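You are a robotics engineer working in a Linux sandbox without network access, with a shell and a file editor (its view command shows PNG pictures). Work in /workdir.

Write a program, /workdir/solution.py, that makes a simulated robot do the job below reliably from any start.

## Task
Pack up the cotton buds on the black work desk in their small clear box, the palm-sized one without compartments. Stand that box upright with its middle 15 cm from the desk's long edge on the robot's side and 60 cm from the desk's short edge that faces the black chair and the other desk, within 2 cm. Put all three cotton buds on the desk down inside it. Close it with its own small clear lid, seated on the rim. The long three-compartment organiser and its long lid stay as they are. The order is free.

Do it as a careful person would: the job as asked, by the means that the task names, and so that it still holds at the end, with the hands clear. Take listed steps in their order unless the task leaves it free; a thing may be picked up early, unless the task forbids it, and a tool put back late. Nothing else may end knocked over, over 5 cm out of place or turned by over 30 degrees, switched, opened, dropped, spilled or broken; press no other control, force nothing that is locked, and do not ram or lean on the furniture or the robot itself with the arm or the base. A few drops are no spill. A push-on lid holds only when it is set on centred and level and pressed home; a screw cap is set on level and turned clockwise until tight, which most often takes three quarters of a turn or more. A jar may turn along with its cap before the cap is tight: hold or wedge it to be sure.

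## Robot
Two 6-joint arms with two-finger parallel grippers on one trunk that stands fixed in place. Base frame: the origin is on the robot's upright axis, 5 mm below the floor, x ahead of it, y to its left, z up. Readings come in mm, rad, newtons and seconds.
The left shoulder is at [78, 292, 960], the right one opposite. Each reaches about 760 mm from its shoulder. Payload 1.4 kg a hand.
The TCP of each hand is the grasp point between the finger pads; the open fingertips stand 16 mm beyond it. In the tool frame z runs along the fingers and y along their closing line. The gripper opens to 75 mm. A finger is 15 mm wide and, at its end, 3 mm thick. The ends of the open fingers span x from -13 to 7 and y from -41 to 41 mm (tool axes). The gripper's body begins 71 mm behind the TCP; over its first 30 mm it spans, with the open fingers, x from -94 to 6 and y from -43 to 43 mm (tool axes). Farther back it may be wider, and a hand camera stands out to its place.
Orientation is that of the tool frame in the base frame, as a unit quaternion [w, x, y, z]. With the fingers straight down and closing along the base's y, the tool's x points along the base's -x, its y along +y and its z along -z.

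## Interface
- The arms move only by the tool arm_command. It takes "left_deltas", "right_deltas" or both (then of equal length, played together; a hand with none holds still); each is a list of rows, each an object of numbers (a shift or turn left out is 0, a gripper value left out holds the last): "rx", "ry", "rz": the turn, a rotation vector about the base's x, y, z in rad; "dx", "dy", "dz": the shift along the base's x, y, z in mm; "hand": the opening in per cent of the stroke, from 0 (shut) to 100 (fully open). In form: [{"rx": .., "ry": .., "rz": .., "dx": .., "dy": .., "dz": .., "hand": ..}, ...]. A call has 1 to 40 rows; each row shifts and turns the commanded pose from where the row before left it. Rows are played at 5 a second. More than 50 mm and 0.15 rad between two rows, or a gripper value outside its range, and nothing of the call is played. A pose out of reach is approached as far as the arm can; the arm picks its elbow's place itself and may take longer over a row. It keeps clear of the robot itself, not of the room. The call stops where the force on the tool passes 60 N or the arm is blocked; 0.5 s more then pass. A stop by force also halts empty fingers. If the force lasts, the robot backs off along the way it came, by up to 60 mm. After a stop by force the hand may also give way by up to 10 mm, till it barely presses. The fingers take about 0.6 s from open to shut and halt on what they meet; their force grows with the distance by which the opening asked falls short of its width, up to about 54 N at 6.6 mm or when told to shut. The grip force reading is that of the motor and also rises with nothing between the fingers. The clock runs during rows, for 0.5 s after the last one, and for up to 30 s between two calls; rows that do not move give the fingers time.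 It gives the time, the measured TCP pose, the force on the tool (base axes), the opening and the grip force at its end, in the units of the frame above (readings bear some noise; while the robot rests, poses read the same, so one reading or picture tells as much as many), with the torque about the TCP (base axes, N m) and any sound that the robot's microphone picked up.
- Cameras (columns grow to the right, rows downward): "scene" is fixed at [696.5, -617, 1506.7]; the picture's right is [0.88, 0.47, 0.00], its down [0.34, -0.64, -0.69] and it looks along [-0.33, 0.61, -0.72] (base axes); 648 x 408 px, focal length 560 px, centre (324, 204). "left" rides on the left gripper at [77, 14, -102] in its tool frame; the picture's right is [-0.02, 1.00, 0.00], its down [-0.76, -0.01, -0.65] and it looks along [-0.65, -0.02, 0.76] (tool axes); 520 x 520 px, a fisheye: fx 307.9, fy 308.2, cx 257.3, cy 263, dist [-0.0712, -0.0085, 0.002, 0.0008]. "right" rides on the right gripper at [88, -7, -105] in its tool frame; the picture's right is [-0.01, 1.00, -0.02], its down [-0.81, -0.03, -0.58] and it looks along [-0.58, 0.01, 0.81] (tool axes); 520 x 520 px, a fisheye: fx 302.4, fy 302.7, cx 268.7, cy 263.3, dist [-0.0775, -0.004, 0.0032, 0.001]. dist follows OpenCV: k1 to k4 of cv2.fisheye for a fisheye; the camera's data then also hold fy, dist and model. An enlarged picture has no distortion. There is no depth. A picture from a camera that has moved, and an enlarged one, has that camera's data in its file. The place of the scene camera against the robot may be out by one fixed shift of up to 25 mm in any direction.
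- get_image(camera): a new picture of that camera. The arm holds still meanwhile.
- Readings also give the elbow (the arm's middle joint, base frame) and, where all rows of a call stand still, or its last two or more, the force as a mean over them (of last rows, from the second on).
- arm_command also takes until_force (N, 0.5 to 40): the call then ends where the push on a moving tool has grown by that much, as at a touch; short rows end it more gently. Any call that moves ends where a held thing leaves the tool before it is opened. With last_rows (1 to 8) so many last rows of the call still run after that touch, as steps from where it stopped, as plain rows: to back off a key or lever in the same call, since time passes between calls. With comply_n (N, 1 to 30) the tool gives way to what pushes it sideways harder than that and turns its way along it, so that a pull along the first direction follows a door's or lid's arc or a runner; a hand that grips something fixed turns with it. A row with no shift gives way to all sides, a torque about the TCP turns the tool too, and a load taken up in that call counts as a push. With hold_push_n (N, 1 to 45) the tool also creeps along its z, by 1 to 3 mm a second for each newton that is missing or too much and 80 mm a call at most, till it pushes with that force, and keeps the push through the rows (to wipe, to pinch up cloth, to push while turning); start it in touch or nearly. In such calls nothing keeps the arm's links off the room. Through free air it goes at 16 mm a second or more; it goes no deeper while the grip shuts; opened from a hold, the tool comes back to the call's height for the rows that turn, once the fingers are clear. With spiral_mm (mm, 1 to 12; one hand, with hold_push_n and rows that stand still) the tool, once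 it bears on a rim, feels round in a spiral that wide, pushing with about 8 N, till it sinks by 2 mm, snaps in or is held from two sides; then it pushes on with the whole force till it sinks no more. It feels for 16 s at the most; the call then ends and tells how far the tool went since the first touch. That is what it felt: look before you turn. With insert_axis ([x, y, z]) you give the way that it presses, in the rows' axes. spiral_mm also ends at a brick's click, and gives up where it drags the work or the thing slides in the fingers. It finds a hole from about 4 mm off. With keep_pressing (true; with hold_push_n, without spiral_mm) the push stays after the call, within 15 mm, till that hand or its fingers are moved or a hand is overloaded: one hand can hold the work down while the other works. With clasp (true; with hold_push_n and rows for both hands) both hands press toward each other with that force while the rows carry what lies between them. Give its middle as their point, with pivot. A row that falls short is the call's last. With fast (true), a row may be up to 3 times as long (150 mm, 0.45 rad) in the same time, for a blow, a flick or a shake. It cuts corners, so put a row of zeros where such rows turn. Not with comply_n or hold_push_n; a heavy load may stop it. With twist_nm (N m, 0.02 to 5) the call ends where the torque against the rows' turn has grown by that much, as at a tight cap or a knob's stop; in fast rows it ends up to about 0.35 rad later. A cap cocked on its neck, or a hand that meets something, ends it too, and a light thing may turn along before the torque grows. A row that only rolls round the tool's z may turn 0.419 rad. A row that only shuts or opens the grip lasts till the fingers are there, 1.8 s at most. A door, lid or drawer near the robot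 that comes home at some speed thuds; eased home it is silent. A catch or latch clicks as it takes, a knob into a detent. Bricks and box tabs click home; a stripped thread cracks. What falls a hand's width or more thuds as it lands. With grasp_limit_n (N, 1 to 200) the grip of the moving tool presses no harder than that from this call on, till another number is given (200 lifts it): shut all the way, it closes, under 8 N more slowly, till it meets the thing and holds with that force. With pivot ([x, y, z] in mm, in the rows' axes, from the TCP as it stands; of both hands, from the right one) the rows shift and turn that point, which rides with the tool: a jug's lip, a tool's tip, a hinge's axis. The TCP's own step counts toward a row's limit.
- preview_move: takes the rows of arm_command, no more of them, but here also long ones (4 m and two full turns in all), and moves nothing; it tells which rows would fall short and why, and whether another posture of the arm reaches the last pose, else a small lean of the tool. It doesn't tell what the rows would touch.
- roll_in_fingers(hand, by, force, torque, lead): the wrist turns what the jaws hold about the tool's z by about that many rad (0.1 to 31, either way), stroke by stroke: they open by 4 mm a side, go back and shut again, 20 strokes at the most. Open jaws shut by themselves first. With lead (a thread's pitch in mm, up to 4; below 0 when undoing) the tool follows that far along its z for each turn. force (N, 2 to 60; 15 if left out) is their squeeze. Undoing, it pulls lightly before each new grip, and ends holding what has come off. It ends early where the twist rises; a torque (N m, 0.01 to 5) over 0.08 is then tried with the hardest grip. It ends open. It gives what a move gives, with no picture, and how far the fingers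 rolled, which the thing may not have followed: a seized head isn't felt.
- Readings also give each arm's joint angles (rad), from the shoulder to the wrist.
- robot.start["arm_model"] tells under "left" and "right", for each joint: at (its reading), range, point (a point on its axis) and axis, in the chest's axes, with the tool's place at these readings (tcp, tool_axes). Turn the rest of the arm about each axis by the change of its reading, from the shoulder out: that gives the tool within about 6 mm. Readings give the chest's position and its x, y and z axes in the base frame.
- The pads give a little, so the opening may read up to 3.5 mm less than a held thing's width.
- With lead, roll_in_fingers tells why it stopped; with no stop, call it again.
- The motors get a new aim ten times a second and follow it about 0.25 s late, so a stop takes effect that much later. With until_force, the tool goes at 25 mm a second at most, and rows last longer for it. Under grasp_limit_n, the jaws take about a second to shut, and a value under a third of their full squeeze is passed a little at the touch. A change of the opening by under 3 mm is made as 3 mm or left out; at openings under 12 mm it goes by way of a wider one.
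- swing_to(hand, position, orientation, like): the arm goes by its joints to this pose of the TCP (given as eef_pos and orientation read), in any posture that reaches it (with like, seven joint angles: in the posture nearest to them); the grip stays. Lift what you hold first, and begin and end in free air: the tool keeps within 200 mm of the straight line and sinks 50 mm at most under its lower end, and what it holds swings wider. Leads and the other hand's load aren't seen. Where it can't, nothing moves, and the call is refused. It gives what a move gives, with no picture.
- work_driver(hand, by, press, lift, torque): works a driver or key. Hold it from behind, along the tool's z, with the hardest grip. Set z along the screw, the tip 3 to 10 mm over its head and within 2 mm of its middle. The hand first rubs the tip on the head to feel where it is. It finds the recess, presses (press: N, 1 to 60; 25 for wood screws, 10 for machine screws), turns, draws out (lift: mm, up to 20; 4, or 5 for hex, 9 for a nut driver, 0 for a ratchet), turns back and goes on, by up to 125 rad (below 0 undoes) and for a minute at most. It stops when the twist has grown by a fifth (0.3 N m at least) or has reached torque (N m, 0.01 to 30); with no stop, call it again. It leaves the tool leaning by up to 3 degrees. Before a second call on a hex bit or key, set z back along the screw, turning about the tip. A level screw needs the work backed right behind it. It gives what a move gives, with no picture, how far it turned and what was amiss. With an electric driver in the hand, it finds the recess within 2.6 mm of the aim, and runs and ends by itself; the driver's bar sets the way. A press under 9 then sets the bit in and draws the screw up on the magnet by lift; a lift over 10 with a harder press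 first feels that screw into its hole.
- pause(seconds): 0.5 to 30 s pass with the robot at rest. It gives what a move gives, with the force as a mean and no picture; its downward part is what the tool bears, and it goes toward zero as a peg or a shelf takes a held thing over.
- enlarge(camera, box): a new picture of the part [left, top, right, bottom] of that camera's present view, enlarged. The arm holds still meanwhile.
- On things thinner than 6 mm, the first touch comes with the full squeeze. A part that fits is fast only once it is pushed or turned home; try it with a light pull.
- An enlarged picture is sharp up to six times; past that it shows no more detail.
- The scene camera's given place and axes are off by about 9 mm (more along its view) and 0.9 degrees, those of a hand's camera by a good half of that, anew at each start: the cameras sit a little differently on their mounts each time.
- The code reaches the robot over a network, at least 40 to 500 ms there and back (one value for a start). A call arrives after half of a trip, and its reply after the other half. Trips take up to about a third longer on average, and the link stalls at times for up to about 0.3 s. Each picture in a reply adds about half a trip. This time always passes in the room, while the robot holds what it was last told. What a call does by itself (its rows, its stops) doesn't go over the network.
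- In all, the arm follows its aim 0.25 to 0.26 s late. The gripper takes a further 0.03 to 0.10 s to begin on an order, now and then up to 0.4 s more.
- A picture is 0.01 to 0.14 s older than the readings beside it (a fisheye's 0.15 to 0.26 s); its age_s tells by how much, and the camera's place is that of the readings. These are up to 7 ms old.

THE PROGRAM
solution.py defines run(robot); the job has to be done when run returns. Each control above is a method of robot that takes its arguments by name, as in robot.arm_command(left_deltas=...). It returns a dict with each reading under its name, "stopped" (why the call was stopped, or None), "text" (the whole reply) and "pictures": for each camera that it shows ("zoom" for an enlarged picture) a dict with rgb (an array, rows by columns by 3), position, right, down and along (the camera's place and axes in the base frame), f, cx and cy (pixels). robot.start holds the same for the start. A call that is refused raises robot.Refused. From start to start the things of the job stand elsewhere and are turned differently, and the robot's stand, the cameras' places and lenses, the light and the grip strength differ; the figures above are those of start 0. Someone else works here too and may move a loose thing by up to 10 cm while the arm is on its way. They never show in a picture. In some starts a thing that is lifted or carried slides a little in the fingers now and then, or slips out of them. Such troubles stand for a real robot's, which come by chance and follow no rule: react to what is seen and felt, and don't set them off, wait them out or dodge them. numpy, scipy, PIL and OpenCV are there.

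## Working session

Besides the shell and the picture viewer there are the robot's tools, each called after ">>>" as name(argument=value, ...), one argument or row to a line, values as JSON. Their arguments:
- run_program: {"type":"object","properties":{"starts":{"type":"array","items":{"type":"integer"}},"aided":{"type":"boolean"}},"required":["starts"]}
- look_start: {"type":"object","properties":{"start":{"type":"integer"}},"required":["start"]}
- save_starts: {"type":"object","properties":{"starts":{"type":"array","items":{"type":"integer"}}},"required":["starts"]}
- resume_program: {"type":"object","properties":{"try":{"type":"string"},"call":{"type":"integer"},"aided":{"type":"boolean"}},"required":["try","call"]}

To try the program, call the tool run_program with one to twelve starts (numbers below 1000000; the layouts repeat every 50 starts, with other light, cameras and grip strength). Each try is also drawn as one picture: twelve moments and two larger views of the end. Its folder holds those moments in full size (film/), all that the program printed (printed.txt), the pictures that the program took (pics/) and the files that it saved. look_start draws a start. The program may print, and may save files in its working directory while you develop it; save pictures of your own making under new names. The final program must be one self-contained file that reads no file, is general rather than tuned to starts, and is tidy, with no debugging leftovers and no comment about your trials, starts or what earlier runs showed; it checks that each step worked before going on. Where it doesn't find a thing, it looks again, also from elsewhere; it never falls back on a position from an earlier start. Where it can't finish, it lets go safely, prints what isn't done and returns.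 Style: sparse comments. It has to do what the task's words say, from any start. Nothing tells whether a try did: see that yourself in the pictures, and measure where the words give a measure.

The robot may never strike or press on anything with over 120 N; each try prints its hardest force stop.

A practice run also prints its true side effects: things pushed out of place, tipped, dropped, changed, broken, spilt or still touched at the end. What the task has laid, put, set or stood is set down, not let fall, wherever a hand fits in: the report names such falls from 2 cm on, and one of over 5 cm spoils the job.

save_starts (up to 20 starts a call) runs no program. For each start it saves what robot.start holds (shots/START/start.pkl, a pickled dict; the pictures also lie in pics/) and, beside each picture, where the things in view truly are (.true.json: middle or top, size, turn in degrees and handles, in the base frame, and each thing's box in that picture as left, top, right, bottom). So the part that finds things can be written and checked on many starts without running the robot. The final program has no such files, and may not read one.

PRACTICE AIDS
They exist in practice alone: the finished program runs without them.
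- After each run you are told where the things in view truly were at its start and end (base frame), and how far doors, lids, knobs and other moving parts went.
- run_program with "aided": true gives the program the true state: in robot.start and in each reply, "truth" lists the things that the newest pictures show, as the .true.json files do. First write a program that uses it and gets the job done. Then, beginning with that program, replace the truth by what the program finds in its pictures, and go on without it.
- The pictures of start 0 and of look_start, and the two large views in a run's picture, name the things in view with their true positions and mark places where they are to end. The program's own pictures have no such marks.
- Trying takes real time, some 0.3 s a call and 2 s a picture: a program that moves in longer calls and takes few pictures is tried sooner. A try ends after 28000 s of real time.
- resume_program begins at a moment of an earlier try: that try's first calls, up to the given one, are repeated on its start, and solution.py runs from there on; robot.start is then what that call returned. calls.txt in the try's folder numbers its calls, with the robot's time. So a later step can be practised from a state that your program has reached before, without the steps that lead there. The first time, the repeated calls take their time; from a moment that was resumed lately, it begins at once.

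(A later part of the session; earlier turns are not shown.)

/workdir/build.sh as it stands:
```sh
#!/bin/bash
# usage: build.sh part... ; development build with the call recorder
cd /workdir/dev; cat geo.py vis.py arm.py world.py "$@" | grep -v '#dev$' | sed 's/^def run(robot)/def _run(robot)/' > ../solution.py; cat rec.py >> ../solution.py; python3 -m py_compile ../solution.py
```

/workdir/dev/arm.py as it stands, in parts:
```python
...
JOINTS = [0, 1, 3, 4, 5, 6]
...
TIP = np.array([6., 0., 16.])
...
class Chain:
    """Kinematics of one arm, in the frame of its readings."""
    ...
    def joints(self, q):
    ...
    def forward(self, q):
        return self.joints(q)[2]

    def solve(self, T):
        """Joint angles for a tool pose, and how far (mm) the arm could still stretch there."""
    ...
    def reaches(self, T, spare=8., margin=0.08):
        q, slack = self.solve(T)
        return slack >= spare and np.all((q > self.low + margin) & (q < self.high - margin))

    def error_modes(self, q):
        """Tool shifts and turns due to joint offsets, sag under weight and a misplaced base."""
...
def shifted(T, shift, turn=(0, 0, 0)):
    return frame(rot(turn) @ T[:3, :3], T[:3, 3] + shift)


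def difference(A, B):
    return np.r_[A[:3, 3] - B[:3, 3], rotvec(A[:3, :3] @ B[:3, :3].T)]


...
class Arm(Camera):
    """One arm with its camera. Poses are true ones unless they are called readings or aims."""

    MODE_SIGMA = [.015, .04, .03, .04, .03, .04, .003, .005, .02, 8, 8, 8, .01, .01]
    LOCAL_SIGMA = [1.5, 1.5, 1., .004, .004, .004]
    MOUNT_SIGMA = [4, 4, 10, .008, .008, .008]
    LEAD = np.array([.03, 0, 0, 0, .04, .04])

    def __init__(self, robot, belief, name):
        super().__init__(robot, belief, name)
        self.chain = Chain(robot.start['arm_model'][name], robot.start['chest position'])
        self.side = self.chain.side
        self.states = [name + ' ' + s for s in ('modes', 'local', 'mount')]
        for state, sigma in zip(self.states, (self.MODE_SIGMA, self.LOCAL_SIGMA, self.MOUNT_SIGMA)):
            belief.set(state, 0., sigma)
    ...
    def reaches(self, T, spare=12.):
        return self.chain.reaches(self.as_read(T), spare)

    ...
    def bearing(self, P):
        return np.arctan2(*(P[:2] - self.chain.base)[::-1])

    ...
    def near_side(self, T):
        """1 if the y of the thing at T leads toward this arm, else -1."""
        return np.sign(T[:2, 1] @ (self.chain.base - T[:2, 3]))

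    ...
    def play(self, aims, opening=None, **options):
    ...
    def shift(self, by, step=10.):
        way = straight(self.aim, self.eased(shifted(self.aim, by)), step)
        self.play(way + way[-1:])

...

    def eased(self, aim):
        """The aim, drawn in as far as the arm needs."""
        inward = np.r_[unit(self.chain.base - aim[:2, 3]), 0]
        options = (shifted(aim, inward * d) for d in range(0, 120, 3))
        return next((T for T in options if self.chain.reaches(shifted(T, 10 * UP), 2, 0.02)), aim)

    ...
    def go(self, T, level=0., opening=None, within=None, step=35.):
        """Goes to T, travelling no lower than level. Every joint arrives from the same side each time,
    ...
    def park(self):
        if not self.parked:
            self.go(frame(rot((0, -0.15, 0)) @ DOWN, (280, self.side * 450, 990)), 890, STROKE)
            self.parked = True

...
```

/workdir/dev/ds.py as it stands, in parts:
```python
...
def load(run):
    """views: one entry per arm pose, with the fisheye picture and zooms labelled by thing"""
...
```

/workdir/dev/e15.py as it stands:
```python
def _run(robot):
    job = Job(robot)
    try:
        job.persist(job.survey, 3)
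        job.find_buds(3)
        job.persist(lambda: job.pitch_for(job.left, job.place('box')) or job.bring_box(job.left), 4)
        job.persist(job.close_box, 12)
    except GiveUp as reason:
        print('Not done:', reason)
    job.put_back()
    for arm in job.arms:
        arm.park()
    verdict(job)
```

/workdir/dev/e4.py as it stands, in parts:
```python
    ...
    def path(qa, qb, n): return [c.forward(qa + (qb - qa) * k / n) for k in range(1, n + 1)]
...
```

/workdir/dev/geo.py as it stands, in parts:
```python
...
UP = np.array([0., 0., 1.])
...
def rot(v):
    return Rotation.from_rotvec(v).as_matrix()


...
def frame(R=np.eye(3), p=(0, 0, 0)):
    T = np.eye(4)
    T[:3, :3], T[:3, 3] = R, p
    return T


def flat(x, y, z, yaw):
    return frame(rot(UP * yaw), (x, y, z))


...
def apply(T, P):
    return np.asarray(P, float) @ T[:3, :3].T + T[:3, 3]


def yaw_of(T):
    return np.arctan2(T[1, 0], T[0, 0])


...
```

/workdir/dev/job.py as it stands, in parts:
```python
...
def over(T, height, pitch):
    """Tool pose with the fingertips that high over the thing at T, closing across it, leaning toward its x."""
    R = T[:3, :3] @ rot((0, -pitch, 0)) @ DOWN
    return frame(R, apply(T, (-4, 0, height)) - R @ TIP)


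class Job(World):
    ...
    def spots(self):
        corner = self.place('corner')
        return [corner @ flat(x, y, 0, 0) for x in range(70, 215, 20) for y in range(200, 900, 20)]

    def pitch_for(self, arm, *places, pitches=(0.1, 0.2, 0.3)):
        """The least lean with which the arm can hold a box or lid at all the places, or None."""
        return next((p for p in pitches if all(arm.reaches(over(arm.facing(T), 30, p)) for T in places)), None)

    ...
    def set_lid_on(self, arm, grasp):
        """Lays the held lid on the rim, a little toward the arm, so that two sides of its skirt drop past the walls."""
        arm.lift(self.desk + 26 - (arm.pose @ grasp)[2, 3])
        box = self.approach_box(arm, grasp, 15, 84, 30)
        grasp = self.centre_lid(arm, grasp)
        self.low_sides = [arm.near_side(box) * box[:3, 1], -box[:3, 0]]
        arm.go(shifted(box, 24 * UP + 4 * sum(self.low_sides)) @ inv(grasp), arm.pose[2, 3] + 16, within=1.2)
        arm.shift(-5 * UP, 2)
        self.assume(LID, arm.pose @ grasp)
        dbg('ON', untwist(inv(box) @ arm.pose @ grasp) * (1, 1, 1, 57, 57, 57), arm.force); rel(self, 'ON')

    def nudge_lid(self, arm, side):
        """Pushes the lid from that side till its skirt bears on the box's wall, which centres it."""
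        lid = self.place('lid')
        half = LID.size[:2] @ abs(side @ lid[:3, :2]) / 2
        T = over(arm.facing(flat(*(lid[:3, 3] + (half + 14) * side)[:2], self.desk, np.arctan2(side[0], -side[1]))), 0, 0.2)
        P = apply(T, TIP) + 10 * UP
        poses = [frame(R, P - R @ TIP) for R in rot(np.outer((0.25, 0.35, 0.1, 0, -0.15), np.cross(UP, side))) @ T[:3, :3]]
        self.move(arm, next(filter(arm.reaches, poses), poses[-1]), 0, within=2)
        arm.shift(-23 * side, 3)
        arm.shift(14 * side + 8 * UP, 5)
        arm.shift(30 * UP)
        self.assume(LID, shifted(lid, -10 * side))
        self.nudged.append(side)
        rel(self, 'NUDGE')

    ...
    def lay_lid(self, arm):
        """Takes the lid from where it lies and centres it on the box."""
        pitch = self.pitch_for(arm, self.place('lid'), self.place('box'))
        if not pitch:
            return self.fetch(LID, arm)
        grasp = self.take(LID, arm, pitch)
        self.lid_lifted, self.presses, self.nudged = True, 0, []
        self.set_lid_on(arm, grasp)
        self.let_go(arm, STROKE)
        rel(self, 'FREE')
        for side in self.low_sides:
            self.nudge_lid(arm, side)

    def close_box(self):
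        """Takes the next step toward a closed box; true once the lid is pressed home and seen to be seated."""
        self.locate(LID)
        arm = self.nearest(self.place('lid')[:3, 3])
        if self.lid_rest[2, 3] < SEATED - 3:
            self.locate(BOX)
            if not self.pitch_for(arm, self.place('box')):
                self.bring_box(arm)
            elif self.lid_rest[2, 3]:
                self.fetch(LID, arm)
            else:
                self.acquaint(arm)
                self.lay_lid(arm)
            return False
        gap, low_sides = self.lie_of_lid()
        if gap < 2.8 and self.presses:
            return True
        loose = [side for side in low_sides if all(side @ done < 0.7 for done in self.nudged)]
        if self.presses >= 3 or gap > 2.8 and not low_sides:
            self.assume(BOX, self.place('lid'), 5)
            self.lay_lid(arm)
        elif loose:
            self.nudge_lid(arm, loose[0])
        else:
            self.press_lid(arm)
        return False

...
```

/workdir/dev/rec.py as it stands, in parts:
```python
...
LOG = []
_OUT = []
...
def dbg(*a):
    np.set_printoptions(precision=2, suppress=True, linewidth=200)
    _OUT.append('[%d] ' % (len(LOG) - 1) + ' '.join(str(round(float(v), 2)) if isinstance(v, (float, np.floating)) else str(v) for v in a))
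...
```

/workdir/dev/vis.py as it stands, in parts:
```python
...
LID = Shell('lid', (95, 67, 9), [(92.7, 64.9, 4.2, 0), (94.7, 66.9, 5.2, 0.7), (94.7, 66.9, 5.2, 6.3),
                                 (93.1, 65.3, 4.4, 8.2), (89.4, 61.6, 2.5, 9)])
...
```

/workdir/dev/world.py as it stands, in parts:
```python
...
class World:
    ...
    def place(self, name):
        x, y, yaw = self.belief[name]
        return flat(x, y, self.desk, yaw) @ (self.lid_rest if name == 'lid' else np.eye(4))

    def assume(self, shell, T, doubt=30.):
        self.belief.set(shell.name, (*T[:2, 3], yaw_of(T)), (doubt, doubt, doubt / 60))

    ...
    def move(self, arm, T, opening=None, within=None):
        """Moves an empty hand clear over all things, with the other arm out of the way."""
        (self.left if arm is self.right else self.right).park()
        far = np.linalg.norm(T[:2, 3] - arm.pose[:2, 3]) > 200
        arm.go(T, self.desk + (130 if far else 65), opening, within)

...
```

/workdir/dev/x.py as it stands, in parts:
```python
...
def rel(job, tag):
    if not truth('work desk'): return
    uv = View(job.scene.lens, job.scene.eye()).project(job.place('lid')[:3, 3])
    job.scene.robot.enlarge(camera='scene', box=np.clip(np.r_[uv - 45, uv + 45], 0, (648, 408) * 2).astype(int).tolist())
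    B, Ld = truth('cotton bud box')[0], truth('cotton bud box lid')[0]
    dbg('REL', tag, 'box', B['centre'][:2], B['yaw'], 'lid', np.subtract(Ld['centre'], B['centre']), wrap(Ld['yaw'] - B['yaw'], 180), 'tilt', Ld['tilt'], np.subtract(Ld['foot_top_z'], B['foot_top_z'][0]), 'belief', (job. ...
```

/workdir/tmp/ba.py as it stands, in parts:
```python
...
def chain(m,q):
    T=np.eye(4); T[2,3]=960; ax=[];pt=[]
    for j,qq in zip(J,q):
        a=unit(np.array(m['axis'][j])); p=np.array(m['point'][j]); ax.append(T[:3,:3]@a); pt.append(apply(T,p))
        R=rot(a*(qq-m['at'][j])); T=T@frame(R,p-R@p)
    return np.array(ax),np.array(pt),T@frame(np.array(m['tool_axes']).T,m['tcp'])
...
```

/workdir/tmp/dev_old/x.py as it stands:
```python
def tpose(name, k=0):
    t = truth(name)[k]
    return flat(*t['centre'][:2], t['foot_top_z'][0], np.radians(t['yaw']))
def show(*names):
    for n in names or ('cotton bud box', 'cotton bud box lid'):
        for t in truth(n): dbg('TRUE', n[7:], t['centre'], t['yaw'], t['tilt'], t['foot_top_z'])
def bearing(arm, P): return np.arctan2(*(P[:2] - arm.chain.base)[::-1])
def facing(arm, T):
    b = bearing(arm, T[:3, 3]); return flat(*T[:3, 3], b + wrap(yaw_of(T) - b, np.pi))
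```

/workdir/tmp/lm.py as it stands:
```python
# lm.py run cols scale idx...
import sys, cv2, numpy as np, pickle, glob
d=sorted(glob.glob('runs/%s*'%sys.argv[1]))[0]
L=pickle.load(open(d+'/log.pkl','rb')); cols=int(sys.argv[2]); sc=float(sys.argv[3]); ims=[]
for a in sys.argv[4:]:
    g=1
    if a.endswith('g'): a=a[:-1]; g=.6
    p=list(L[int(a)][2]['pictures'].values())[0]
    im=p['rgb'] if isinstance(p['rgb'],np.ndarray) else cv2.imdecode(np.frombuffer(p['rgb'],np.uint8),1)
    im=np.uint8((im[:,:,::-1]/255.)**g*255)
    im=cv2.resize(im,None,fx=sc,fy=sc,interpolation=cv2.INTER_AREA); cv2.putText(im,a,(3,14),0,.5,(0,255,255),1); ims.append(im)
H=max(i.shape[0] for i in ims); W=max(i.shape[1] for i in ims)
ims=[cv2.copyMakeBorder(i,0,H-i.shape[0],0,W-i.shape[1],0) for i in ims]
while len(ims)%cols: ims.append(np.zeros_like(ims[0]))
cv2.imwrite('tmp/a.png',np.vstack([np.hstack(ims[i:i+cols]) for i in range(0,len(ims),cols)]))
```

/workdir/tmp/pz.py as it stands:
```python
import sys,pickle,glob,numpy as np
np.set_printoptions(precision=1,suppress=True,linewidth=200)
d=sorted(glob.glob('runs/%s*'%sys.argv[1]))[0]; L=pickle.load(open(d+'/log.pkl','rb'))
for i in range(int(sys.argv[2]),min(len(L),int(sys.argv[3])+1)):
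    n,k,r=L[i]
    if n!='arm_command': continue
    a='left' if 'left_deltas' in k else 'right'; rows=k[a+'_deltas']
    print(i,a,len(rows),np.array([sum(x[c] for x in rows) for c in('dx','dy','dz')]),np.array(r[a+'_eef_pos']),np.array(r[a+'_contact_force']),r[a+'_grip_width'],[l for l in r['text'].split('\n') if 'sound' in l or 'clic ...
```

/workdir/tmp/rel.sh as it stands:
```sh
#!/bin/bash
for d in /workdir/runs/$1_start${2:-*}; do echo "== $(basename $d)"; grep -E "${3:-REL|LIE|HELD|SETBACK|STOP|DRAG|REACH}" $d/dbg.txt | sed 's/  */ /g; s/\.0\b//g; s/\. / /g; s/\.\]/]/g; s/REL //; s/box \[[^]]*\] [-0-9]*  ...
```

```bash
cd /workdir; tmp/rel.sh 024
```

```text
== 024_start1
[88] HELD 0.61 [-0.01 -1.01 -0.22 -0.19 -0.14 -0.45]
[91] ON lid [-4 -5 15] 1 tilt 0 [20 30] belief [ 0 -3]
[94] FREE lid [-5 -5 14] 1 tilt 6 [14 35] belief [ 1 -3]
[99] NUDGE lid [-5 -1 14] 1 tilt 6 [14 35] belief [2 3]
[104] NUDGE lid [ 0 -3 12] 0 tilt 5 [15 29] belief [3 5]
[113] LIE [4.22 5.05 3.35] [-0.12 -3.28 56.9 ]
[118] PRESSED lid [ 0 -3 12] 0 tilt 5 [15 29] belief [-3 -5]
[126] LIE [4.67 5.15 3.12] [-0.11 -3.38 56.9 ]
[132] NUDGE lid [ 0 -1 12] 0 tilt 5 [15 30] belief [-1 1]
[140] LIE [4.46 5.45 3.5 ] [ 0.12 -3.19 56.91]
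[145] PRESSED lid [ 0 0 10] -1 tilt 0 [15 24] belief [-5 -4]
[149] LIE [0.85] [ 0.56 1.3 56.98]
== 024_start15
[81] DRAG left 0.2 1.4 [519.43 2.29] [356.13 -67.28]
[105] HELD 0.53 [-0.09 0.26 0.07 -0.26 -0.04 -0.2 ]
[108] ON lid [ -29 -147 22] 21 tilt 2 [26 39] belief [ 26 144]
[111] FREE lid [ -29 -147 22] 21 tilt 2 [26 39] belief [ 26 144]
[116] NUDGE lid [ -29 -147 22] 21 tilt 2 [26 39] belief [ 25 154]
[121] NUDGE lid [-1 -1 12] 0 tilt 3 [15 29] belief [3 8]
[130] LIE [4.92 4.53 6.34] [-2.94 -0.32 56.92]
[135] PRESSED lid [-1 -1 12] 0 tilt 3 [15 29] belief [0 1]
[139] LIE [0.01] [ 0.02 -0.06 57 ]
== 024_start4
[68] DRAG right 0.2 1.4 [ 572.74 -109.76] [ 488.31 -128.88]
[93] HELD 0.55 [-0.01 1.86 -0.46 -0.43 0.24 -0.61]
[97] ON lid [-4 -6 14] 0 tilt 1 [19 30] belief [1 1]
[100] FREE lid [-5 -7 14] 0 tilt 6 [13 34] belief [2 2]
[105] NUDGE lid [-4 -6 14] 0 tilt 6 [13 34] belief [2 6]
[111] NUDGE lid [-4 -6 14] 0 tilt 6 [13 34] belief [3 7]
[120] LIE [12.8 8.88 15.59] [-3.6 2.94 56.72]
[125] NUDGE lid [-4 -6 14] 0 tilt 6 [13 34] belief [-1 2]
[133] LIE [17.1 8.91 16.24] [-3.08 0.51 56.72]
[137] PRESSED lid [-4 -7 14] 0 tilt 6 [13 34] belief [-6 13]
[147] LIE [11.06 10.97 16.45] [-3.75 -4.72 56.68]
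[152] NUDGE lid [-6 -4 14] -2 tilt 6 [14 34] belief [0 3]
[160] LIE [11.61 8.96 16.74] [-3.86 -1.43 56.7 ]
[165] NUDGE lid [-4 -5 14] -2 tilt 6 [14 34] belief [1 7]
[173] LIE [10 8.3] [-2.25 -1.95 56.84]
[177] PRESSED lid [-6 -5 14] -2 tilt 6 [13 34] belief [-2 -1]
[185] LIE [11.61 8.57] [-1.68 -1.05 56.86]
[195] HELD 0.36 [-1.25 0.69 2.42 0.41 -2.62 -0.35]
[198] ON lid [-3 6 19] -2 tilt 4 [21 36] belief [-1 -3]
[201] FREE lid [-2 10 14] -2 tilt 7 [13 34] belief [-1 -3]
[206] NUDGE lid [-3 9 14] -2 tilt 7 [13 34] belief [-1 -9]
[211] NUDGE lid [-2 10 14] -1 tilt 7 [13 34] belief [ 0 -9]
[219] LIE [10.04 10.24 10.24] [-2.49 5.38 56.69]
[225] PRESSED lid [-2 11 14] -1 tilt 7 [13 34] belief [-7 5]
[233] LIE [12.95 9.26 11.58] [-2.8 5.87 56.59]
[239] NUDGE lid [-3 10 14] -1 tilt 7 [13 34] belief [-2 -7]
[248] LIE [12.09] [-2.88 6.69 56.53]
[253] NUDGE lid [ 1 12 11] 0 tilt 6 [13 29] belief [ -0 -15]
[264] LIE [14.61 8.01 3.77] [ 0.79 5.72 56.57]
[268] PRESSED lid [ 1 13 11] 0 tilt 6 [13 29] belief [-7 2]
== 024_start5
[68] DRAG right 0.2 1.4 [ 591 -141.08] [ 503.13 -174.93]
[93] HELD 0.54 [ 0.33 0.12 -0.63 -0.01 0.18 0.12]
[96] ON lid [-3 -4 15] 0 tilt 0 [20 29] belief [2 0]
[99] FREE lid [-3 -5 14] 0 tilt 6 [14 34] belief [2 1]
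[104] NUDGE lid [-4 0 12] -1 tilt 3 [15 30] belief [3 6]
[110] NUDGE lid [-4 0 12] 0 tilt 3 [15 30] belief [3 6]
[119] LIE [4.79 5.56 3.48] [-2.63 0.17 56.94]
[123] PRESSED lid [-4 -1 12] 0 tilt 3 [15 29] belief [1 2]
[131] LIE [4.96 5.43 3.41] [-2.59 0.19 56.94]
[136] NUDGE lid [-4 0 12] -1 tilt 3 [15 29] belief [4 1]
[144] LIE [5.5 5.64 3.6 ] [-2.73 0.36 56.93]
[148] PRESSED lid [-4 0 12] 0 tilt 3 [15 29] belief [1 2]
[156] LIE [5.12 5.72 3.69] [-2.61 0.32 56.94]
[162] NUDGE lid [-4 0 12] -1 tilt 3 [15 29] belief [4 2]
[170] LIE [5.14 5.7 3.65] [-2.6 0.33 56.94]
[174] PRESSED lid [-4 0 12] -1 tilt 3 [15 29] belief [1 1]
[182] LIE [5.62 5.81 3.9 ] [-2.45 0.32 56.95]
[191] SETBACK the box was moved
[203] LIE [5.64 5.58 4.04] [-2.6 0.35 56.94]
[209] NUDGE lid [-4 0 12] -1 tilt 3 [15 29] belief [5 2]
[217] LIE [4.66 5.38 4.02] [-2.7 0.32 56.94]
[222] PRESSED lid [-4 0 12] -1 tilt 3 [15 29] belief [1 1]
[230] LIE [5.17 5.61 4.12] [-2.56 0.43 56.94]
[236] NUDGE lid [-4 0 12] 0 tilt 3 [15 29] belief [5 1]
[244] LIE [5.09 5.82 3.91] [-2.69 0.43 56.93]
[248] PRESSED lid [-4 0 12] -1 tilt 3 [15 29] belief [2 2]
```

```bash
cd /workdir; grep REL runs/024_start5/dbg.txt | sed 's/  */ /g; s/\.0\b//g' | cut -c1-70 | head -8; grep REL runs/024_start4/dbg.txt | sed 's/  */ /g; s/\.0\b//g' | cut -c1-70 | head -6; python3 tmp/pz.py 024_start5 99 110; cat > tmp/t4.py <<'EOF'
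import sys,pickle,numpy as np
from scipy.spatial.transform import Rotation
np.set_printoptions(precision=2,suppress=True)
L=pickle.load(open('runs/024_start5/log.pkl','rb'))
for i in (100,101,106,107):
    r=L[i][2]; w,x,y,z=r['right_orientation']; print(i,Rotation.from_quat([x,y,z,w]).as_matrix().T.ravel())
EOF
python3 tmp/t4.py
```

```text
[96] REL ON box [401, 26] 5 lid [-3. -4. 15.] 0 tilt 0 [20. 29.] belie
[99] REL FREE box [401, 26] 5 lid [-3. -5. 14.] 0 tilt 6 [14. 34.] bel
[104] REL NUDGE box [401, 26] 5 lid [-4. 0. 12.] -1 tilt 3 [15. 30.] b
[110] REL NUDGE box [410, 27] 5 lid [-4. 0. 12.] 0 tilt 3 [15. 30.] be
[123] REL PRESSED box [411, 27] 5 lid [-4. -1. 12.] 0 tilt 3 [15. 29.]
[136] REL NUDGE box [418, 27] 5 lid [-4. 0. 12.] -1 tilt 3 [15. 29.] b
[148] REL PRESSED box [419, 26] 4 lid [-4. 0. 12.] 0 tilt 3 [15. 29.] 
[162] REL NUDGE box [427, 26] 4 lid [-4. 0. 12.] -1 tilt 3 [15. 29.] b
[97] REL ON box [413, 14] -3 lid [-4. -6. 14.] 0 tilt 1 [19. 30.] beli
[100] REL FREE box [413, 14] -3 lid [-5. -7. 14.] 0 tilt 6 [13. 34.] b
[105] REL NUDGE box [413, 19] -4 lid [-4. -6. 14.] 0 tilt 6 [13. 34.] 
[111] REL NUDGE box [422, 18] -4 lid [-4. -6. 14.] 0 tilt 6 [13. 34.] 
[125] REL NUDGE box [422, 12] -3 lid [-4. -6. 14.] 0 tilt 6 [13. 34.] 
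[137] REL PRESSED box [427, 7] -3 lid [-4. -7. 14.] 0 tilt 6 [13. 34.]
100 right 16 [ -1.9 -55.3 -64.7] [405.4 -31.8 777.6] [-0.5 -0.3  2. ] 0.0 []
101 right 9 [-2.1 22.9  0. ] [401.4 -11.4 774.7] [-3.3 -2.7  0. ] 0.0 []
102 right 5 [  1.3 -13.9   8. ] [401.4 -22.9 773.7] [ 3.   3.2 -2.1] 0.0 []
103 right 5 [ 0.  0. 30.] [399.4 -25.2 801.4] [-0.7  0.1 -3. ] 0.0 []
105 right 22 [-70.9  42.9 -37.3] [332.   21.3 778.2] [-0.4  0.4  1.5] 0.0 []
106 right 11 [ 1.7 -1.2  0.1] [333.1  19.6 777.8] [-0.7 -0.1  1.8] 0.0 []
107 right 9 [22.9  2.1  0. ] [355.3  20.2 775.5] [-2.5 -3.9  2.1] 0.0 []
108 right 5 [-13.9  -1.3   8. ] [344.   17.9 775.8] [ 3.9  5.7 -2.1] 0.0 []
109 right 5 [ 0.  0. 30.] [342.   14.1 802.5] [ 1.   0.2 -2.1] 0.0 []
100 [-0.99  0.02 -0.16 -0.01  0.97  0.23  0.16  0.23 -0.96]
101 [-0.99  0.02 -0.15 -0.02  0.97  0.24  0.15  0.24 -0.96]
106 [ 0.06 -0.98 -0.17 -0.97 -0.02 -0.22  0.22  0.18 -0.96]
107 [ 0.06 -0.98 -0.17 -0.97 -0.02 -0.22  0.22  0.18 -0.96]
```

```bash
cd /workdir && python3 - <<'EOF'
p='dev/job.py'; s=open(p).read()
a=s.index('    def nudge_lid'); b=s.index('        self.nudged.append(side)')
s=s[:a]+'''    def nudge_lid(self, side):
        """Pushes the lid from that side till its skirt bears on the wall, which centres it.
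        The other hand's fingertips reach in under the lid and stop the box."""
        lid = self.place('lid')
        span = LID.size[:2] @ abs(side @ lid[:3, :2]) / 2 + 13
        pusher, stop = self.arms if side[1] > 0 else self.arms[::-1]
        hands = (stop, -side, 1, 0.6), (pusher, side, 10, 0.25)
        pusher.park()
        for arm, out, height, lean in hands:
            P = np.r_[lid[:2, 3], self.desk + height] + span * out
            across = arm.facing(flat(*P, np.arctan2(out[0], -out[1])))
            turns = [rot(lean * np.cross(UP, out)) @ over(across, 0, pitch)[:3, :3] for pitch in np.arange(0.1, 0.65, 0.1)]
            poses = [frame(R, P - R @ TIP) for R in turns]
            dbg('   hand', arm.name, [int(arm.reaches(T)) for T in poses])
            arm.go(next(filter(arm.reaches, poses), poses[-1]), self.desk + 75, 0, within=2.5)
        pusher.shift(-34 * side, 3)
        dbg('   push', pusher.force, (pusher.aim - pusher.reading)[:3, 3]); rel(self, 'PUSHED')
        for arm, out, _, _ in hands[::-1]:
            arm.shift(22 * out + 8 * UP, 5)
            arm.shift(40 * UP)
        self.assume(LID, shifted(lid, -14 * side))
'''+s[b:]
s=s.replace("self.nudge_lid(arm, side)","self.nudge_lid(side)").replace("self.nudge_lid(arm, loose[0])","self.nudge_lid(loose[0])")
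s=s.replace("self.low_sides = [arm.near_side(box) * box[:3, 1], -box[:3, 0]]","self.low_sides = [-np.sign(box[0, k]) * box[:3, k] for k in (1, 0)]")
s=s.replace("24 * UP + 4 * sum(self.low_sides)","24 * UP + 3 * sum(self.low_sides)")
s=s.replace("corner @ flat(x, y, 0, 0) for x","corner @ flat(x, y, 0, -np.pi / 4) for x")
open(p,'w').write(s)
EOF
./build.sh x.py job.py e15.py
```

```text
(no output)
```

>>> run_program(
  starts=[4,5],
  aided=true,
)

```text
start 4: the program ran to its end; ended at 756 s after 274 calls; force stops 0; side effects: none; picture: runs/025_start4/film.png
truly, at the start (base frame, mm): cotton bud box middle [416.0, -318.0, 758.0], turned -1.0 degrees; work desk top [682.0, 13.0, 748.0], turned -94.0 degrees; cotton bud middle [376.0, 94.0, 750.0], turned 142.0 degrees; cotton bud middle [397.0, -155.0, 750.0], turned -81.0 degrees; cotton bud middle [591.0, 96.0, 750.0], turned 161.0 degrees; cotton bud box lid middle [589.0, -108.0, 752.0], turned 150.0 degrees; nail sticker sheet middle [668.0, -352.0, 748.0], its own corners [[643.0, -396.0, 748.0], [704.0, -388.0, 748.0], [694.0, -307.0, 748.0], [632.0, -315.0, 748.0]], 100% lying open
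truly, at the end (base frame, mm): cotton bud box middle [424.0, -244.0, 758.0], turned -53.0 degrees; work desk top [682.0, 13.0, 748.0], turned -94.0 degrees; cotton bud middle [376.0, 94.0, 750.0], turned 142.0 degrees; cotton bud middle [397.0, -155.0, 750.0], turned -81.0 degrees; cotton bud middle [591.0, 96.0, 750.0], turned 161.0 degrees; cotton bud box lid middle [424.0, -244.0, 769.0], turned 126.0 degrees; sixty second key middle [671.0, 469.0, 838.0], slid to -0.0 (shut 0.0, open 2.0); thirty second key middle [676.0, 553.0, 838.0], slid to -0.0 (shut 0.0, open 2.0); practice tile middle [638.0, 315.0, 753.0], turned -51.0 degrees
truly, parts that move: sixty second key slides from 0 (shut) to 2 (open) mm: -0 at the start, -0 to -0 on the way, -0 at the end; thirty second key slides from 0 (shut) to 2 (open) mm: -0 at the start, -0 to -0 on the way, -0 at the end
Not done: a pose was out of reach
VERDICT goal [ -52. -265.] buds 0 lid [ 0.  0. 11.] 2 setbacks 3 sets 1 presses 6

start 5: the program ran to its end; ended at 772 s after 273 calls; force stops 0; side effects: none; picture: runs/025_start5/film.png
truly, at the start (base frame, mm): cotton bud box middle [387.0, -257.0, 765.0], turned -1.0 degrees; work desk top [664.0, 75.0, 755.0], turned -85.0 degrees; cotton bud middle [527.0, 183.0, 757.0], turned -90.0 degrees; cotton bud middle [400.0, -117.0, 757.0], turned -134.0 degrees; cotton bud middle [407.0, 248.0, 757.0], turned -117.0 degrees; cotton bud box lid middle [603.0, -135.0, 760.0], turned 61.0 degrees; nail sticker sheet middle [704.0, -288.0, 756.0], its own corners [[685.0, -336.0, 755.0], [745.0, -319.0, 755.0], [723.0, -240.0, 755.0], [663.0, -257.0, 755.0]], 100% lying open
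truly, at the end (base frame, mm): cotton bud box middle [469.0, -201.0, 765.0], turned -47.0 degrees; work desk top [664.0, 75.0, 755.0], turned -85.0 degrees; cotton bud middle [527.0, 183.0, 757.0], turned -90.0 degrees; cotton bud middle [400.0, -117.0, 757.0], turned -134.0 degrees; cotton bud middle [407.0, 248.0, 757.0], turned -117.0 degrees; cotton bud box lid middle [467.0, -199.0, 777.0], turned -47.0 degrees; sixty second key middle [586.0, 524.0, 845.0], slid to -0.0 (shut 0.0, open 2.0); thirty second key middle [579.0, 608.0, 845.0], slid to -0.0 (shut 0.0, open 2.0); nail lamp middle [616.0, 569.0, 800.0], turned -85.0 degrees; practice tile middle [615.0, 407.0, 760.0], turned -12.0 degrees
truly, parts that move: sixty second key slides from 0 (shut) to 2 (open) mm: -0 at the start, -0 to -0 on the way, -0 at the end; thirty second key slides from 0 (shut) to 2 (open) mm: -0 at the start, -0 to -0 on the way, -0 at the end
Not done: the box was moved
VERDICT goal [  10. -252.] buds 0 lid [-2.  2. 12.] 3 setbacks 2 sets 1 presses 8
```

```bash
cd /workdir; tmp/rel.sh 025 '*' 'REL|LIE|HELD|SETBACK|STOP|DRAG|REACH|BRING|hand|push' | head -70
```

```text
== 025_start4
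[49] BRING right left [ 417.39 -317.4 ] [471.77 -23.42]
[65] DRAG right 0.2 1.4 [ 578.95 -119.49] [ 510.63 -199.84]
[87] HELD 0.56 [ 0.17 0.58 -0.26 -0.35 0.17 0.08]
[92] ON lid [-4 2 14] 1 tilt 1 [19 29] belief [0 1]
[95] FREE lid [-5 1 14] 0 tilt 6 [14 34] belief [1 2]
[96] hand left [0, 0, 0, 0, 1, 1]
[98] hand right [1, 1, 1, 1, 1, 1]
[101] push [-3.8 -3.4 0 ] [1.1 3.6 1.1]
[102] PUSHED lid [-3 3 12] 1 tilt 3 [14 29] belief [-13 -11]
[107] NUDGE lid [-3 4 12] 1 tilt 3 [14 29] belief [-2 -1]
[108] hand right [0, 0, 0, 1, 1, 1]
[109] hand left [1, 1, 1, 1, 1, 1]
[112] push [-4 3.1 0.6] [ 0.9 -3.6 2.3]
[113] PUSHED lid [-1 0 11] 0 tilt 2 [15 28] belief [-11 14]
[118] NUDGE lid [-1 0 11] 0 tilt 2 [15 28] belief [-2 3]
[127] LIE [7.57 4.5 4.09] [-2.1 1.69 56.93]
[131] PRESSED lid [-1 0 11] 0 tilt 2 [15 27] belief [-7 -5]
[139] LIE [6.87 3.9 3.49] [-1.69 1.43 56.95]
[139] hand right [0, 0, 0, 0, 1, 1]
[140] hand left [1, 1, 1, 1, 1, 1]
[143] push [-4 2.9 0.9] [-1.05 -3.51 1.2 ]
[144] PUSHED lid [ 0 0 11] 0 tilt 2 [15 27] belief [-8 14]
[149] NUDGE lid [ 0 0 11] 0 tilt 2 [15 27] belief [1 4]
[158] LIE [6.32 4.29 3.5 ] [-1.91 1.52 56.94]
[162] PRESSED lid [-1 1 11] 0 tilt 2 [15 27] belief [-5 3]
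[170] LIE [6.43 3.7 3.66] [-1.75 1.53 56.95]
[170] hand right [0, 0, 0, 0, 1, 1]
[172] hand left [1, 1, 1, 1, 1, 1]
[175] push [-5.5 3.1 1.4] [ 0.49 -3.17 2.3 ]
[176] PUSHED lid [ 0 1 11] -1 tilt 2 [15 27] belief [-8 16]
[181] NUDGE lid [ 0 1 11] -1 tilt 2 [15 27] belief [1 5]
[190] LIE [6.67 3.96 3.61] [-1.67 1.7 56.95]
[194] PRESSED lid [-1 0 11] 0 tilt 2 [15 27] belief [-1 6]
[202] LIE [7.19 3.79 3.79] [-1.85 1.42 56.95]
[202] DRAG right 0.1 1.4 [513.75 -63.28] [ 451.41 -299.25]
[218] LIE [3.4 3.42 3.13] [-1.3 1.81 56.95]
[227] SETBACK the box was moved
[239] LIE [3.37 3.45 3.2 ] [-1.35 1.84 56.95]
[239] hand right [0, 0, 0, 1, 1, 1]
[240] hand left [0, 0, 0, 0, 0, 0]
[241] REACH left hand out of reach, approached as far as the arm can: row 29 (row 29: the arm can't take that pose from this postu
[241] SETBACK a pose was out of reach
[250] LIE [3.39 3.26 3.19] [-1.37 1.68 56.96]
[250] hand right [0, 1, 1, 1, 1, 1]
[251] hand left [0, 0, 0, 0, 0, 0]
[252] REACH left hand out of reach, approached as far as the arm can: row 29 (row 29: the arm can't take that pose from this postu
[252] SETBACK a pose was out of reach
[261] LIE [3.46 3.12 3.05] [-1.19 1.83 56.96]
[261] hand right [0, 1, 1, 1, 1, 1]
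[262] hand left [0, 0, 0, 0, 0, 0]
[265] push [ 3.1 -4.5 -0.1] [-0.41 1.49 5.6 ]
[266] PUSHED lid [ 0 0 11] -1 tilt 2 [15 27] belief [1 1]
[271] NUDGE lid [ 0 0 11] -1 tilt 2 [15 27] belief [ 9 -10]
== 025_start5
[49] BRING right left [ 390.24 -258.2 ] [488 -30.08]
[65] DRAG right 0.2 1.4 [ 592.79 -144.17] [ 506.23 -198.19]
[87] HELD 0.66 [ 0.19 -1.2 -0.1 -0.11 0.22 -0.03]
[91] ON lid [-4 -1 15] 0 tilt 0 [20 30] belief [ 3 -0]
[94] FREE lid [-5 -2 14] -1 tilt 6 [14 34] belief [4 1]
[95] hand left [0, 0, 0, 1, 1, 1]
[97] hand right [1, 1, 1, 1, 1, 1]
[100] push [-5.7 -4.3 0.2] [5.34 5.69 4.1 ]
[101] PUSHED lid [-3 3 12] 0 tilt 3 [15 29] belief [ -4 -11]
[106] NUDGE lid [-3 3 12] 0 tilt 3 [15 29] belief [ 5 -1]
[107] hand right [0, 0, 0, 0, 0, 1]
[108] hand left [1, 1, 1, 1, 1, 1]
[111] push [-4.9 3.2 1.8] [ 5.89 -6.84 3.7 ]
[112] PUSHED lid [-1 1 12] 0 tilt 3 [15 29] belief [-9 11]
[117] NUDGE lid [-1 1 12] 0 tilt 3 [15 29] belief [2 2]
```

```bash
cd /workdir && grep -h "PRESS " runs/02[45]_start*/dbg.txt | sed 's/  */ /g' | cut -c1-80; tmp/rel.sh 025 5 'REL|push' | sed -n '8,30p'; python3 tmp/pz.py 025_start4 128 131; python3 tmp/lm.py 025_start4 3 0.62 102 113 131 133g 135g 137g; cp tmp/a.png tmp/b.png;  python3 tmp/lm.py 025_start5 2 0.8 101 112
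```

```text
[116] PRESS [ 1.59 -1.38 40.19] [-1.1 -1.4 22.2]
[143] PRESS [ 0.67 -1.99 35.77] [-6.9 4.1 26.1]
[133] PRESS [ 0.23 -0.4 38.43] [-5.2 1.5 28.8]
[135] PRESS [ 27.03 -18.83 45.69] [-3.6 1.8 22.2]
[175] PRESS [ 53.21 -29.79 44.37] [-2.3 1.9 23.5]
[223] PRESS [ 26.29 -20.25 42.93] [-1.6 1.3 18.7]
[266] PRESS [ 55.97 -34.47 39.8 ] [-3.8 2.2 19.4]
[121] PRESS [ 2.07 -1.21 42.01] [-3.6 2.4 25.3]
[146] PRESS [ 0.99 -0.72 37.33] [-6.3 3.7 31.3]
[172] PRESS [ 0.25 0.36 37.56] [-7.4 4.3 31.4]
[220] PRESS [ 0.98 -0.92 41.98] [-3. 1.3 23.5]
[246] PRESS [ 2.17 -1.18 41.36] [-7.6 4.1 29.2]
[129] PRESS [ 0.51 29.11 42.82] [-1. -0.4 16.8]
[160] PRESS [ 7.27 43.81 42.34] [-2.4 -1.3 19.1]
[192] PRESS [ 7.42 42.44 42.22] [-3.9 -2.1 18.9]
[128] PRESS [-3.31 3.19 42.53] [ 0.8 2.4 21.2]
[160] PRESS [-3.69 5.69 40.55] [-9.7 -0.7 26.3]
[201] PRESS [-6.31 2.29 40.9 ] [-8.8 -3.1 24.6]
[269] PRESS [-0.25 2.9 41.88] [-5.8 -1.5 27.6]
[112] PUSHED lid [-1 1 12] 0 tilt 3 [15 29] belief [-9 11]
[117] NUDGE lid [-1 1 12] 0 tilt 3 [15 29] belief [2 2]
[130] PRESSED lid [-2 1 12] 0 tilt 3 [15 29] belief [ 3 -0]
[142] push [-5 4.4 1.2] [ 4.64 -6.14 4.4 ]
[143] PUSHED lid [-2 1 12] 0 tilt 3 [15 29] belief [-9 10]
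[148] NUDGE lid [-2 1 12] 0 tilt 3 [15 29] belief [1 1]
[162] PRESSED lid [-2 1 12] 0 tilt 3 [15 29] belief [-4 -2]
[183] push [-5.1 4.9 1 ] [ 3.78 -7.44 4 ]
[184] PUSHED lid [-1 2 12] 0 tilt 3 [15 29] belief [-8 13]
[189] NUDGE lid [-1 1 12] 0 tilt 3 [15 29] belief [2 2]
[203] PRESSED lid [-2 2 12] 0 tilt 3 [15 29] belief [ 1 -2]
[252] push [-3.1 4.3 0.8] [ 1.37 -0.33 5.1 ]
[253] PUSHED lid [-1 1 12] 0 tilt 3 [15 29] belief [-1 3]
[258] NUDGE lid [-1 1 12] 0 tilt 3 [15 29] belief [ 9 -8]
[271] PRESSED lid [-2 2 12] 0 tilt 3 [15 29] belief [ 3 -2]
128 right 14 [-20.4  24.9 -29.8] [491.  -20.8 803.8] [-2.4 -0.8  0.9] 30.4 []
129 right 20 [  0.   0. -75.] [513.8  -4.6 788.4] [-1.  -0.4 16.8] 30.2 []
130 right 11 [ 2.5  1.6 99.6] [488.1 -21.6 810.6] [-0.5  0.5 -2.5] 30.4 []
```

View /workdir/tmp/b.png

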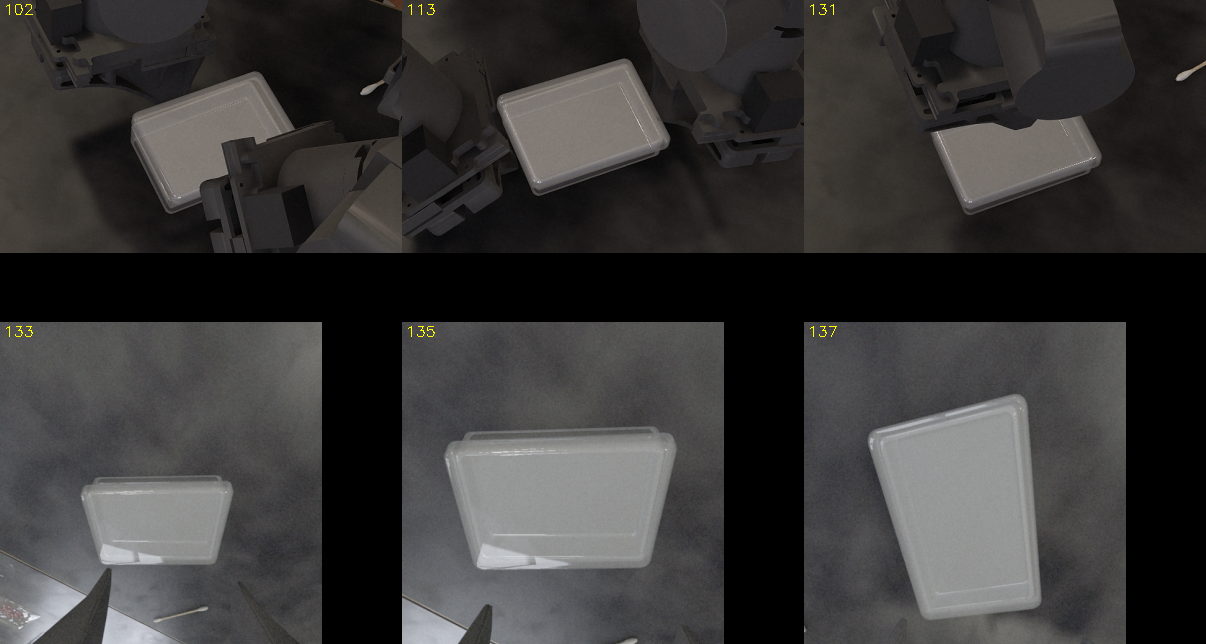

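```bash
cd /workdir && cat > tmp/t5.py <<'EOF'
import sys,pickle,glob; sys.path[:0]=['dev','tmp']
import builtins; builtins.dbg=lambda *a:None
from job import *
np.set_printoptions(precision=3,suppress=True,linewidth=200)
for run in ('025_start4','025_start5','024_start1','024_start15'):
    try: L=pickle.load(open(f'runs/{run}/log.pkl','rb'))
    except Exception as e: print(run,e); continue
    st=L[0][2]
    for a in ('left','right'):
        c=Chain(st['arm_model'][a],st['chest position'])
        def rd(r):
            w,x,y,z=r[a+'_orientation']; return frame(Rotation.from_quat([x,y,z,w]).as_matrix(),r[a+'_eef_pos'])
        def tau(r):
            T=rd(r); ax,pt,_=c.joints(c.solve(T)[0]); F=np.array(r[a+'_contact_force']); M=np.array(r[a+'_wrist_torque'])
            return np.sum(ax*(np.cross((T[:3,3]-pt)/1000,F)+M),axis=1)
        prev=st; X=[];Y=[]
        for n,k,r in L[1:]:
            if n=='arm_command' and a+'_deltas' in k:
                rows=k[a+'_deltas']
                if all(abs(x['rx'])+abs(x['ry'])+abs(x['rz'])<1e-6 for x in rows) and not r['stopped']:
                    d=np.array([sum(x[q] for x in rows) for q in('dx','dy','dz')])
                    X.append(c.solve(shifted(rd(prev),d))[0]-c.solve(rd(r))[0]); Y.append(tau(prev)-tau(r))
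                prev=r
        X=np.array(X);Y=np.array(Y)
        if len(X)>6:
            k=(X*Y).sum(0)/(X*X).sum(0); print(run,a,len(X),k.round(1),'res',(Y-X*k).std(0).round(2),'max',abs(X).max(0).round(2))
EOF
python3 tmp/t5.py
```

```text
025_start4 left 16 [  13.9  -20.7  140.3 -122.8   19.4   33.7] res [1.33 1.07 1.29 1.15 0.38 0.16] max [0.01 0.04 0.02 0.02 0.01 0.01]
025_start4 right 49 [51.2 62.7 14.4  6.8 11.9 26.2] res [0.63 2.75 1.44 1.03 0.24 0.16] max [0.01 0.11 0.36 0.15 0.08 0.02]
025_start5 left 16 [ 28.4 -28.7 107.1  47.4   4.   42.2] res [0.39 0.98 1.51 1.63 0.16 0.19] max [0.01 0.03 0.03 0.02 0.02 0.01]
025_start5 right 51 [76.5 75.9 17.6  6.6 13.9 12.2] res [0.56 3.32 1.72 1.12 0.19 0.19] max [0.02 0.13 0.43 0.34 0.05 0.03]
024_start1 left 9 [ 96.1 -12.7  14.    0.5  15.1  30.8] res [0.43 7.15 1.84 1.63 0.18 0.14] max [0.01 0.12 0.54 0.42 0.03 0.02]
024_start1 right 20 [ 11.2  17.8  55.7 -36.8  -1.1  30.4] res [0.29 1.61 1.26 0.98 0.15 0.09] max [0.01 0.03 0.1  0.05 0.01 0.01]
024_start15 left 10 [25.5 85.1 30.5 13.   6.1 22. ] res [0.5  1.39 1.09 0.61 0.27 0.06] max [0.01 0.12 0.16 0.22 0.02 0.02]
024_start15 right 20 [-4.7 33.5 41.2  7.6  8.6 19.9] res [0.44 1.02 1.54 1.21 0.15 0.12] max [0.01 0.04 0.04 0.03 0.01 0.01]
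```

```bash
cd /workdir && python3 - <<'EOF'
s=open('tmp/t5.py').read()
s=s.replace("X.append(c.solve(shifted(rd(prev),d))[0]-c.solve(rd(r))[0]); Y.append(tau(prev)-tau(r))",
"W=np.array([1,1,1,200,200,200]); J=(c.error_modes(c.solve(rd(r))[0])+c.error_modes(c.solve(shifted(rd(prev),d))[0]))[:,:6]/2; ok=d[2]<30; X+=ok*list(W[:,None]*J*(tau(prev)-tau(r))); Y+=ok*list(W*difference(shifted(rd(prev),d),rd(r)))")
s=s[:s.index("            k=(X*Y)")]+"            cc=np.linalg.lstsq(X,Y,rcond=None)[0]; print(run,a,len(X)//6,(1/cc).round(1),(Y-X@cc).std().round(2))\n"
open('tmp/t5.py','w').write(s)
EOF
python3 tmp/t5.py
```

```text
Traceback (most recent call last):
  File "/workdir/tmp/t5.py", line 22, in <module>
    W=np.array([1,1,1,200,200,200]); J=(c.error_modes(c.solve(rd(r))[0])+c.error_modes(c.solve(shifted(rd(prev),d))[0]))[:,:6]/2; ok=d[2]<30; X+=ok*list(W[:,None]*J*(tau(prev)-tau(r))); Y+=ok*list(W*difference(shifted(rd(prev),d),rd(r)))
                                                                                                                                                 ~~^~~~~~~~~~~~~~~~~~~~~~~~~~~~~~~~~~~~~
TypeError: can't multiply sequence by non-int of type 'numpy.bool'
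```

```bash
cd /workdir && sed -i 's/ok=d\[2\]<30/ok=int(d[2]<30)/' tmp/t5.py && python3 tmp/t5.py
```

```text
025_start4 left 11 [840.9  86.4 -71.3  80.3 154.1  52.7] 2.29
025_start4 right 34 [-225.8   64.1 1100.7 -131.9   17.9 -155.8] 3.92
025_start5 left 11 [ 174.3  660.4 -141.9   80.9   66.9   88.5] 3.46
025_start5 right 35 [893.   60.6 -59.3  29.9  34.   48. ] 5.01
024_start1 left 6 [179.   50.8 -41.7  34.8  21.3  50.2] 2.89
024_start1 right 14 [ 246.9  137.  -103.8   91.5  -66.2   51.2] 2.03
024_start15 left 8 [ 179.6   59.1 -174.4   19.7  148.2   51. ] 3.66
024_start15 right 14 [1275.2   80.   -77.    71.9 -476.7   52.9] 1.82
```

```bash
cd /workdir && python3 - <<'EOF'
p='dev/arm.py'; s=open(p).read()
s=s.replace('''    def eased(self, aim):''','''    def strained(self, force, steps=8):
        """Aims that bend the soft joints till the fingertips, where they stand, push with that much more force."""
        axes, points, _ = self.chain.joints(self.q)
        bend = np.sum(axes * np.cross(apply(self.reading, TIP) - points, force), axis=1) / self.STIFFNESS
        q = self.chain.solve(self.aim)[0]
        return [self.chain.forward(q + bend * (k + 1) / steps) for k in range(steps)]

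    def eased(self, aim):''')
s=s.replace('''    LEAD = np''','''    STIFFNESS = np.array([80, 80, 80, 20, 15, 15]) * 1e3
    LEAD = np''')
open(p,'w').write(s)
EOF
cat > dev/e16.py <<'EOF'
class Done(BaseException): pass
def press_lid(self, arm):
    lid = arm.facing(self.place('lid'))
    T = flat(*lid[:2, 3], self.desk, yaw_of(lid))
    self.move(arm, over(T, 38, self.pitch_for(arm, T) or 0.5), 30, within=2)
    arm.shift(-18 * UP, 4)
    B = rot(-UP * arm.bearing(T[:3, 3])); r0 = arm.reading
    J = lambda: np.array(LOG[-1][2][arm.name + '_joint angles'])[JOINTS]
    q0 = J(); a0 = arm.chain.solve(arm.aim)[0]
    print('start', B @ arm.force, arm.chain.solve(arm.reading)[1], (B @ arm.reading[:3, 2]))
    for k in range(4):
        w = arm.strained(-10 * UP); arm.play(w + w[-1:] * 3)
        print(B @ (apply(arm.reading, TIP) - apply(r0, TIP)), 'F', B @ arm.force, 'cmd', 100 * (arm.chain.solve(arm.aim)[0] - a0), 'act', 100 * (J() - q0))
        rel(self, 'P'); print(_OUT[-1])
    raise Done
Job.press_lid = press_lid
_run0 = _run
def _run(robot):
    try: _run0(robot)
    except Done: pass
EOF
echo "025_start4 128" > resume.txt; ./build.sh x.py job.py e15.py e16.py
```

```text
(no output)
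```

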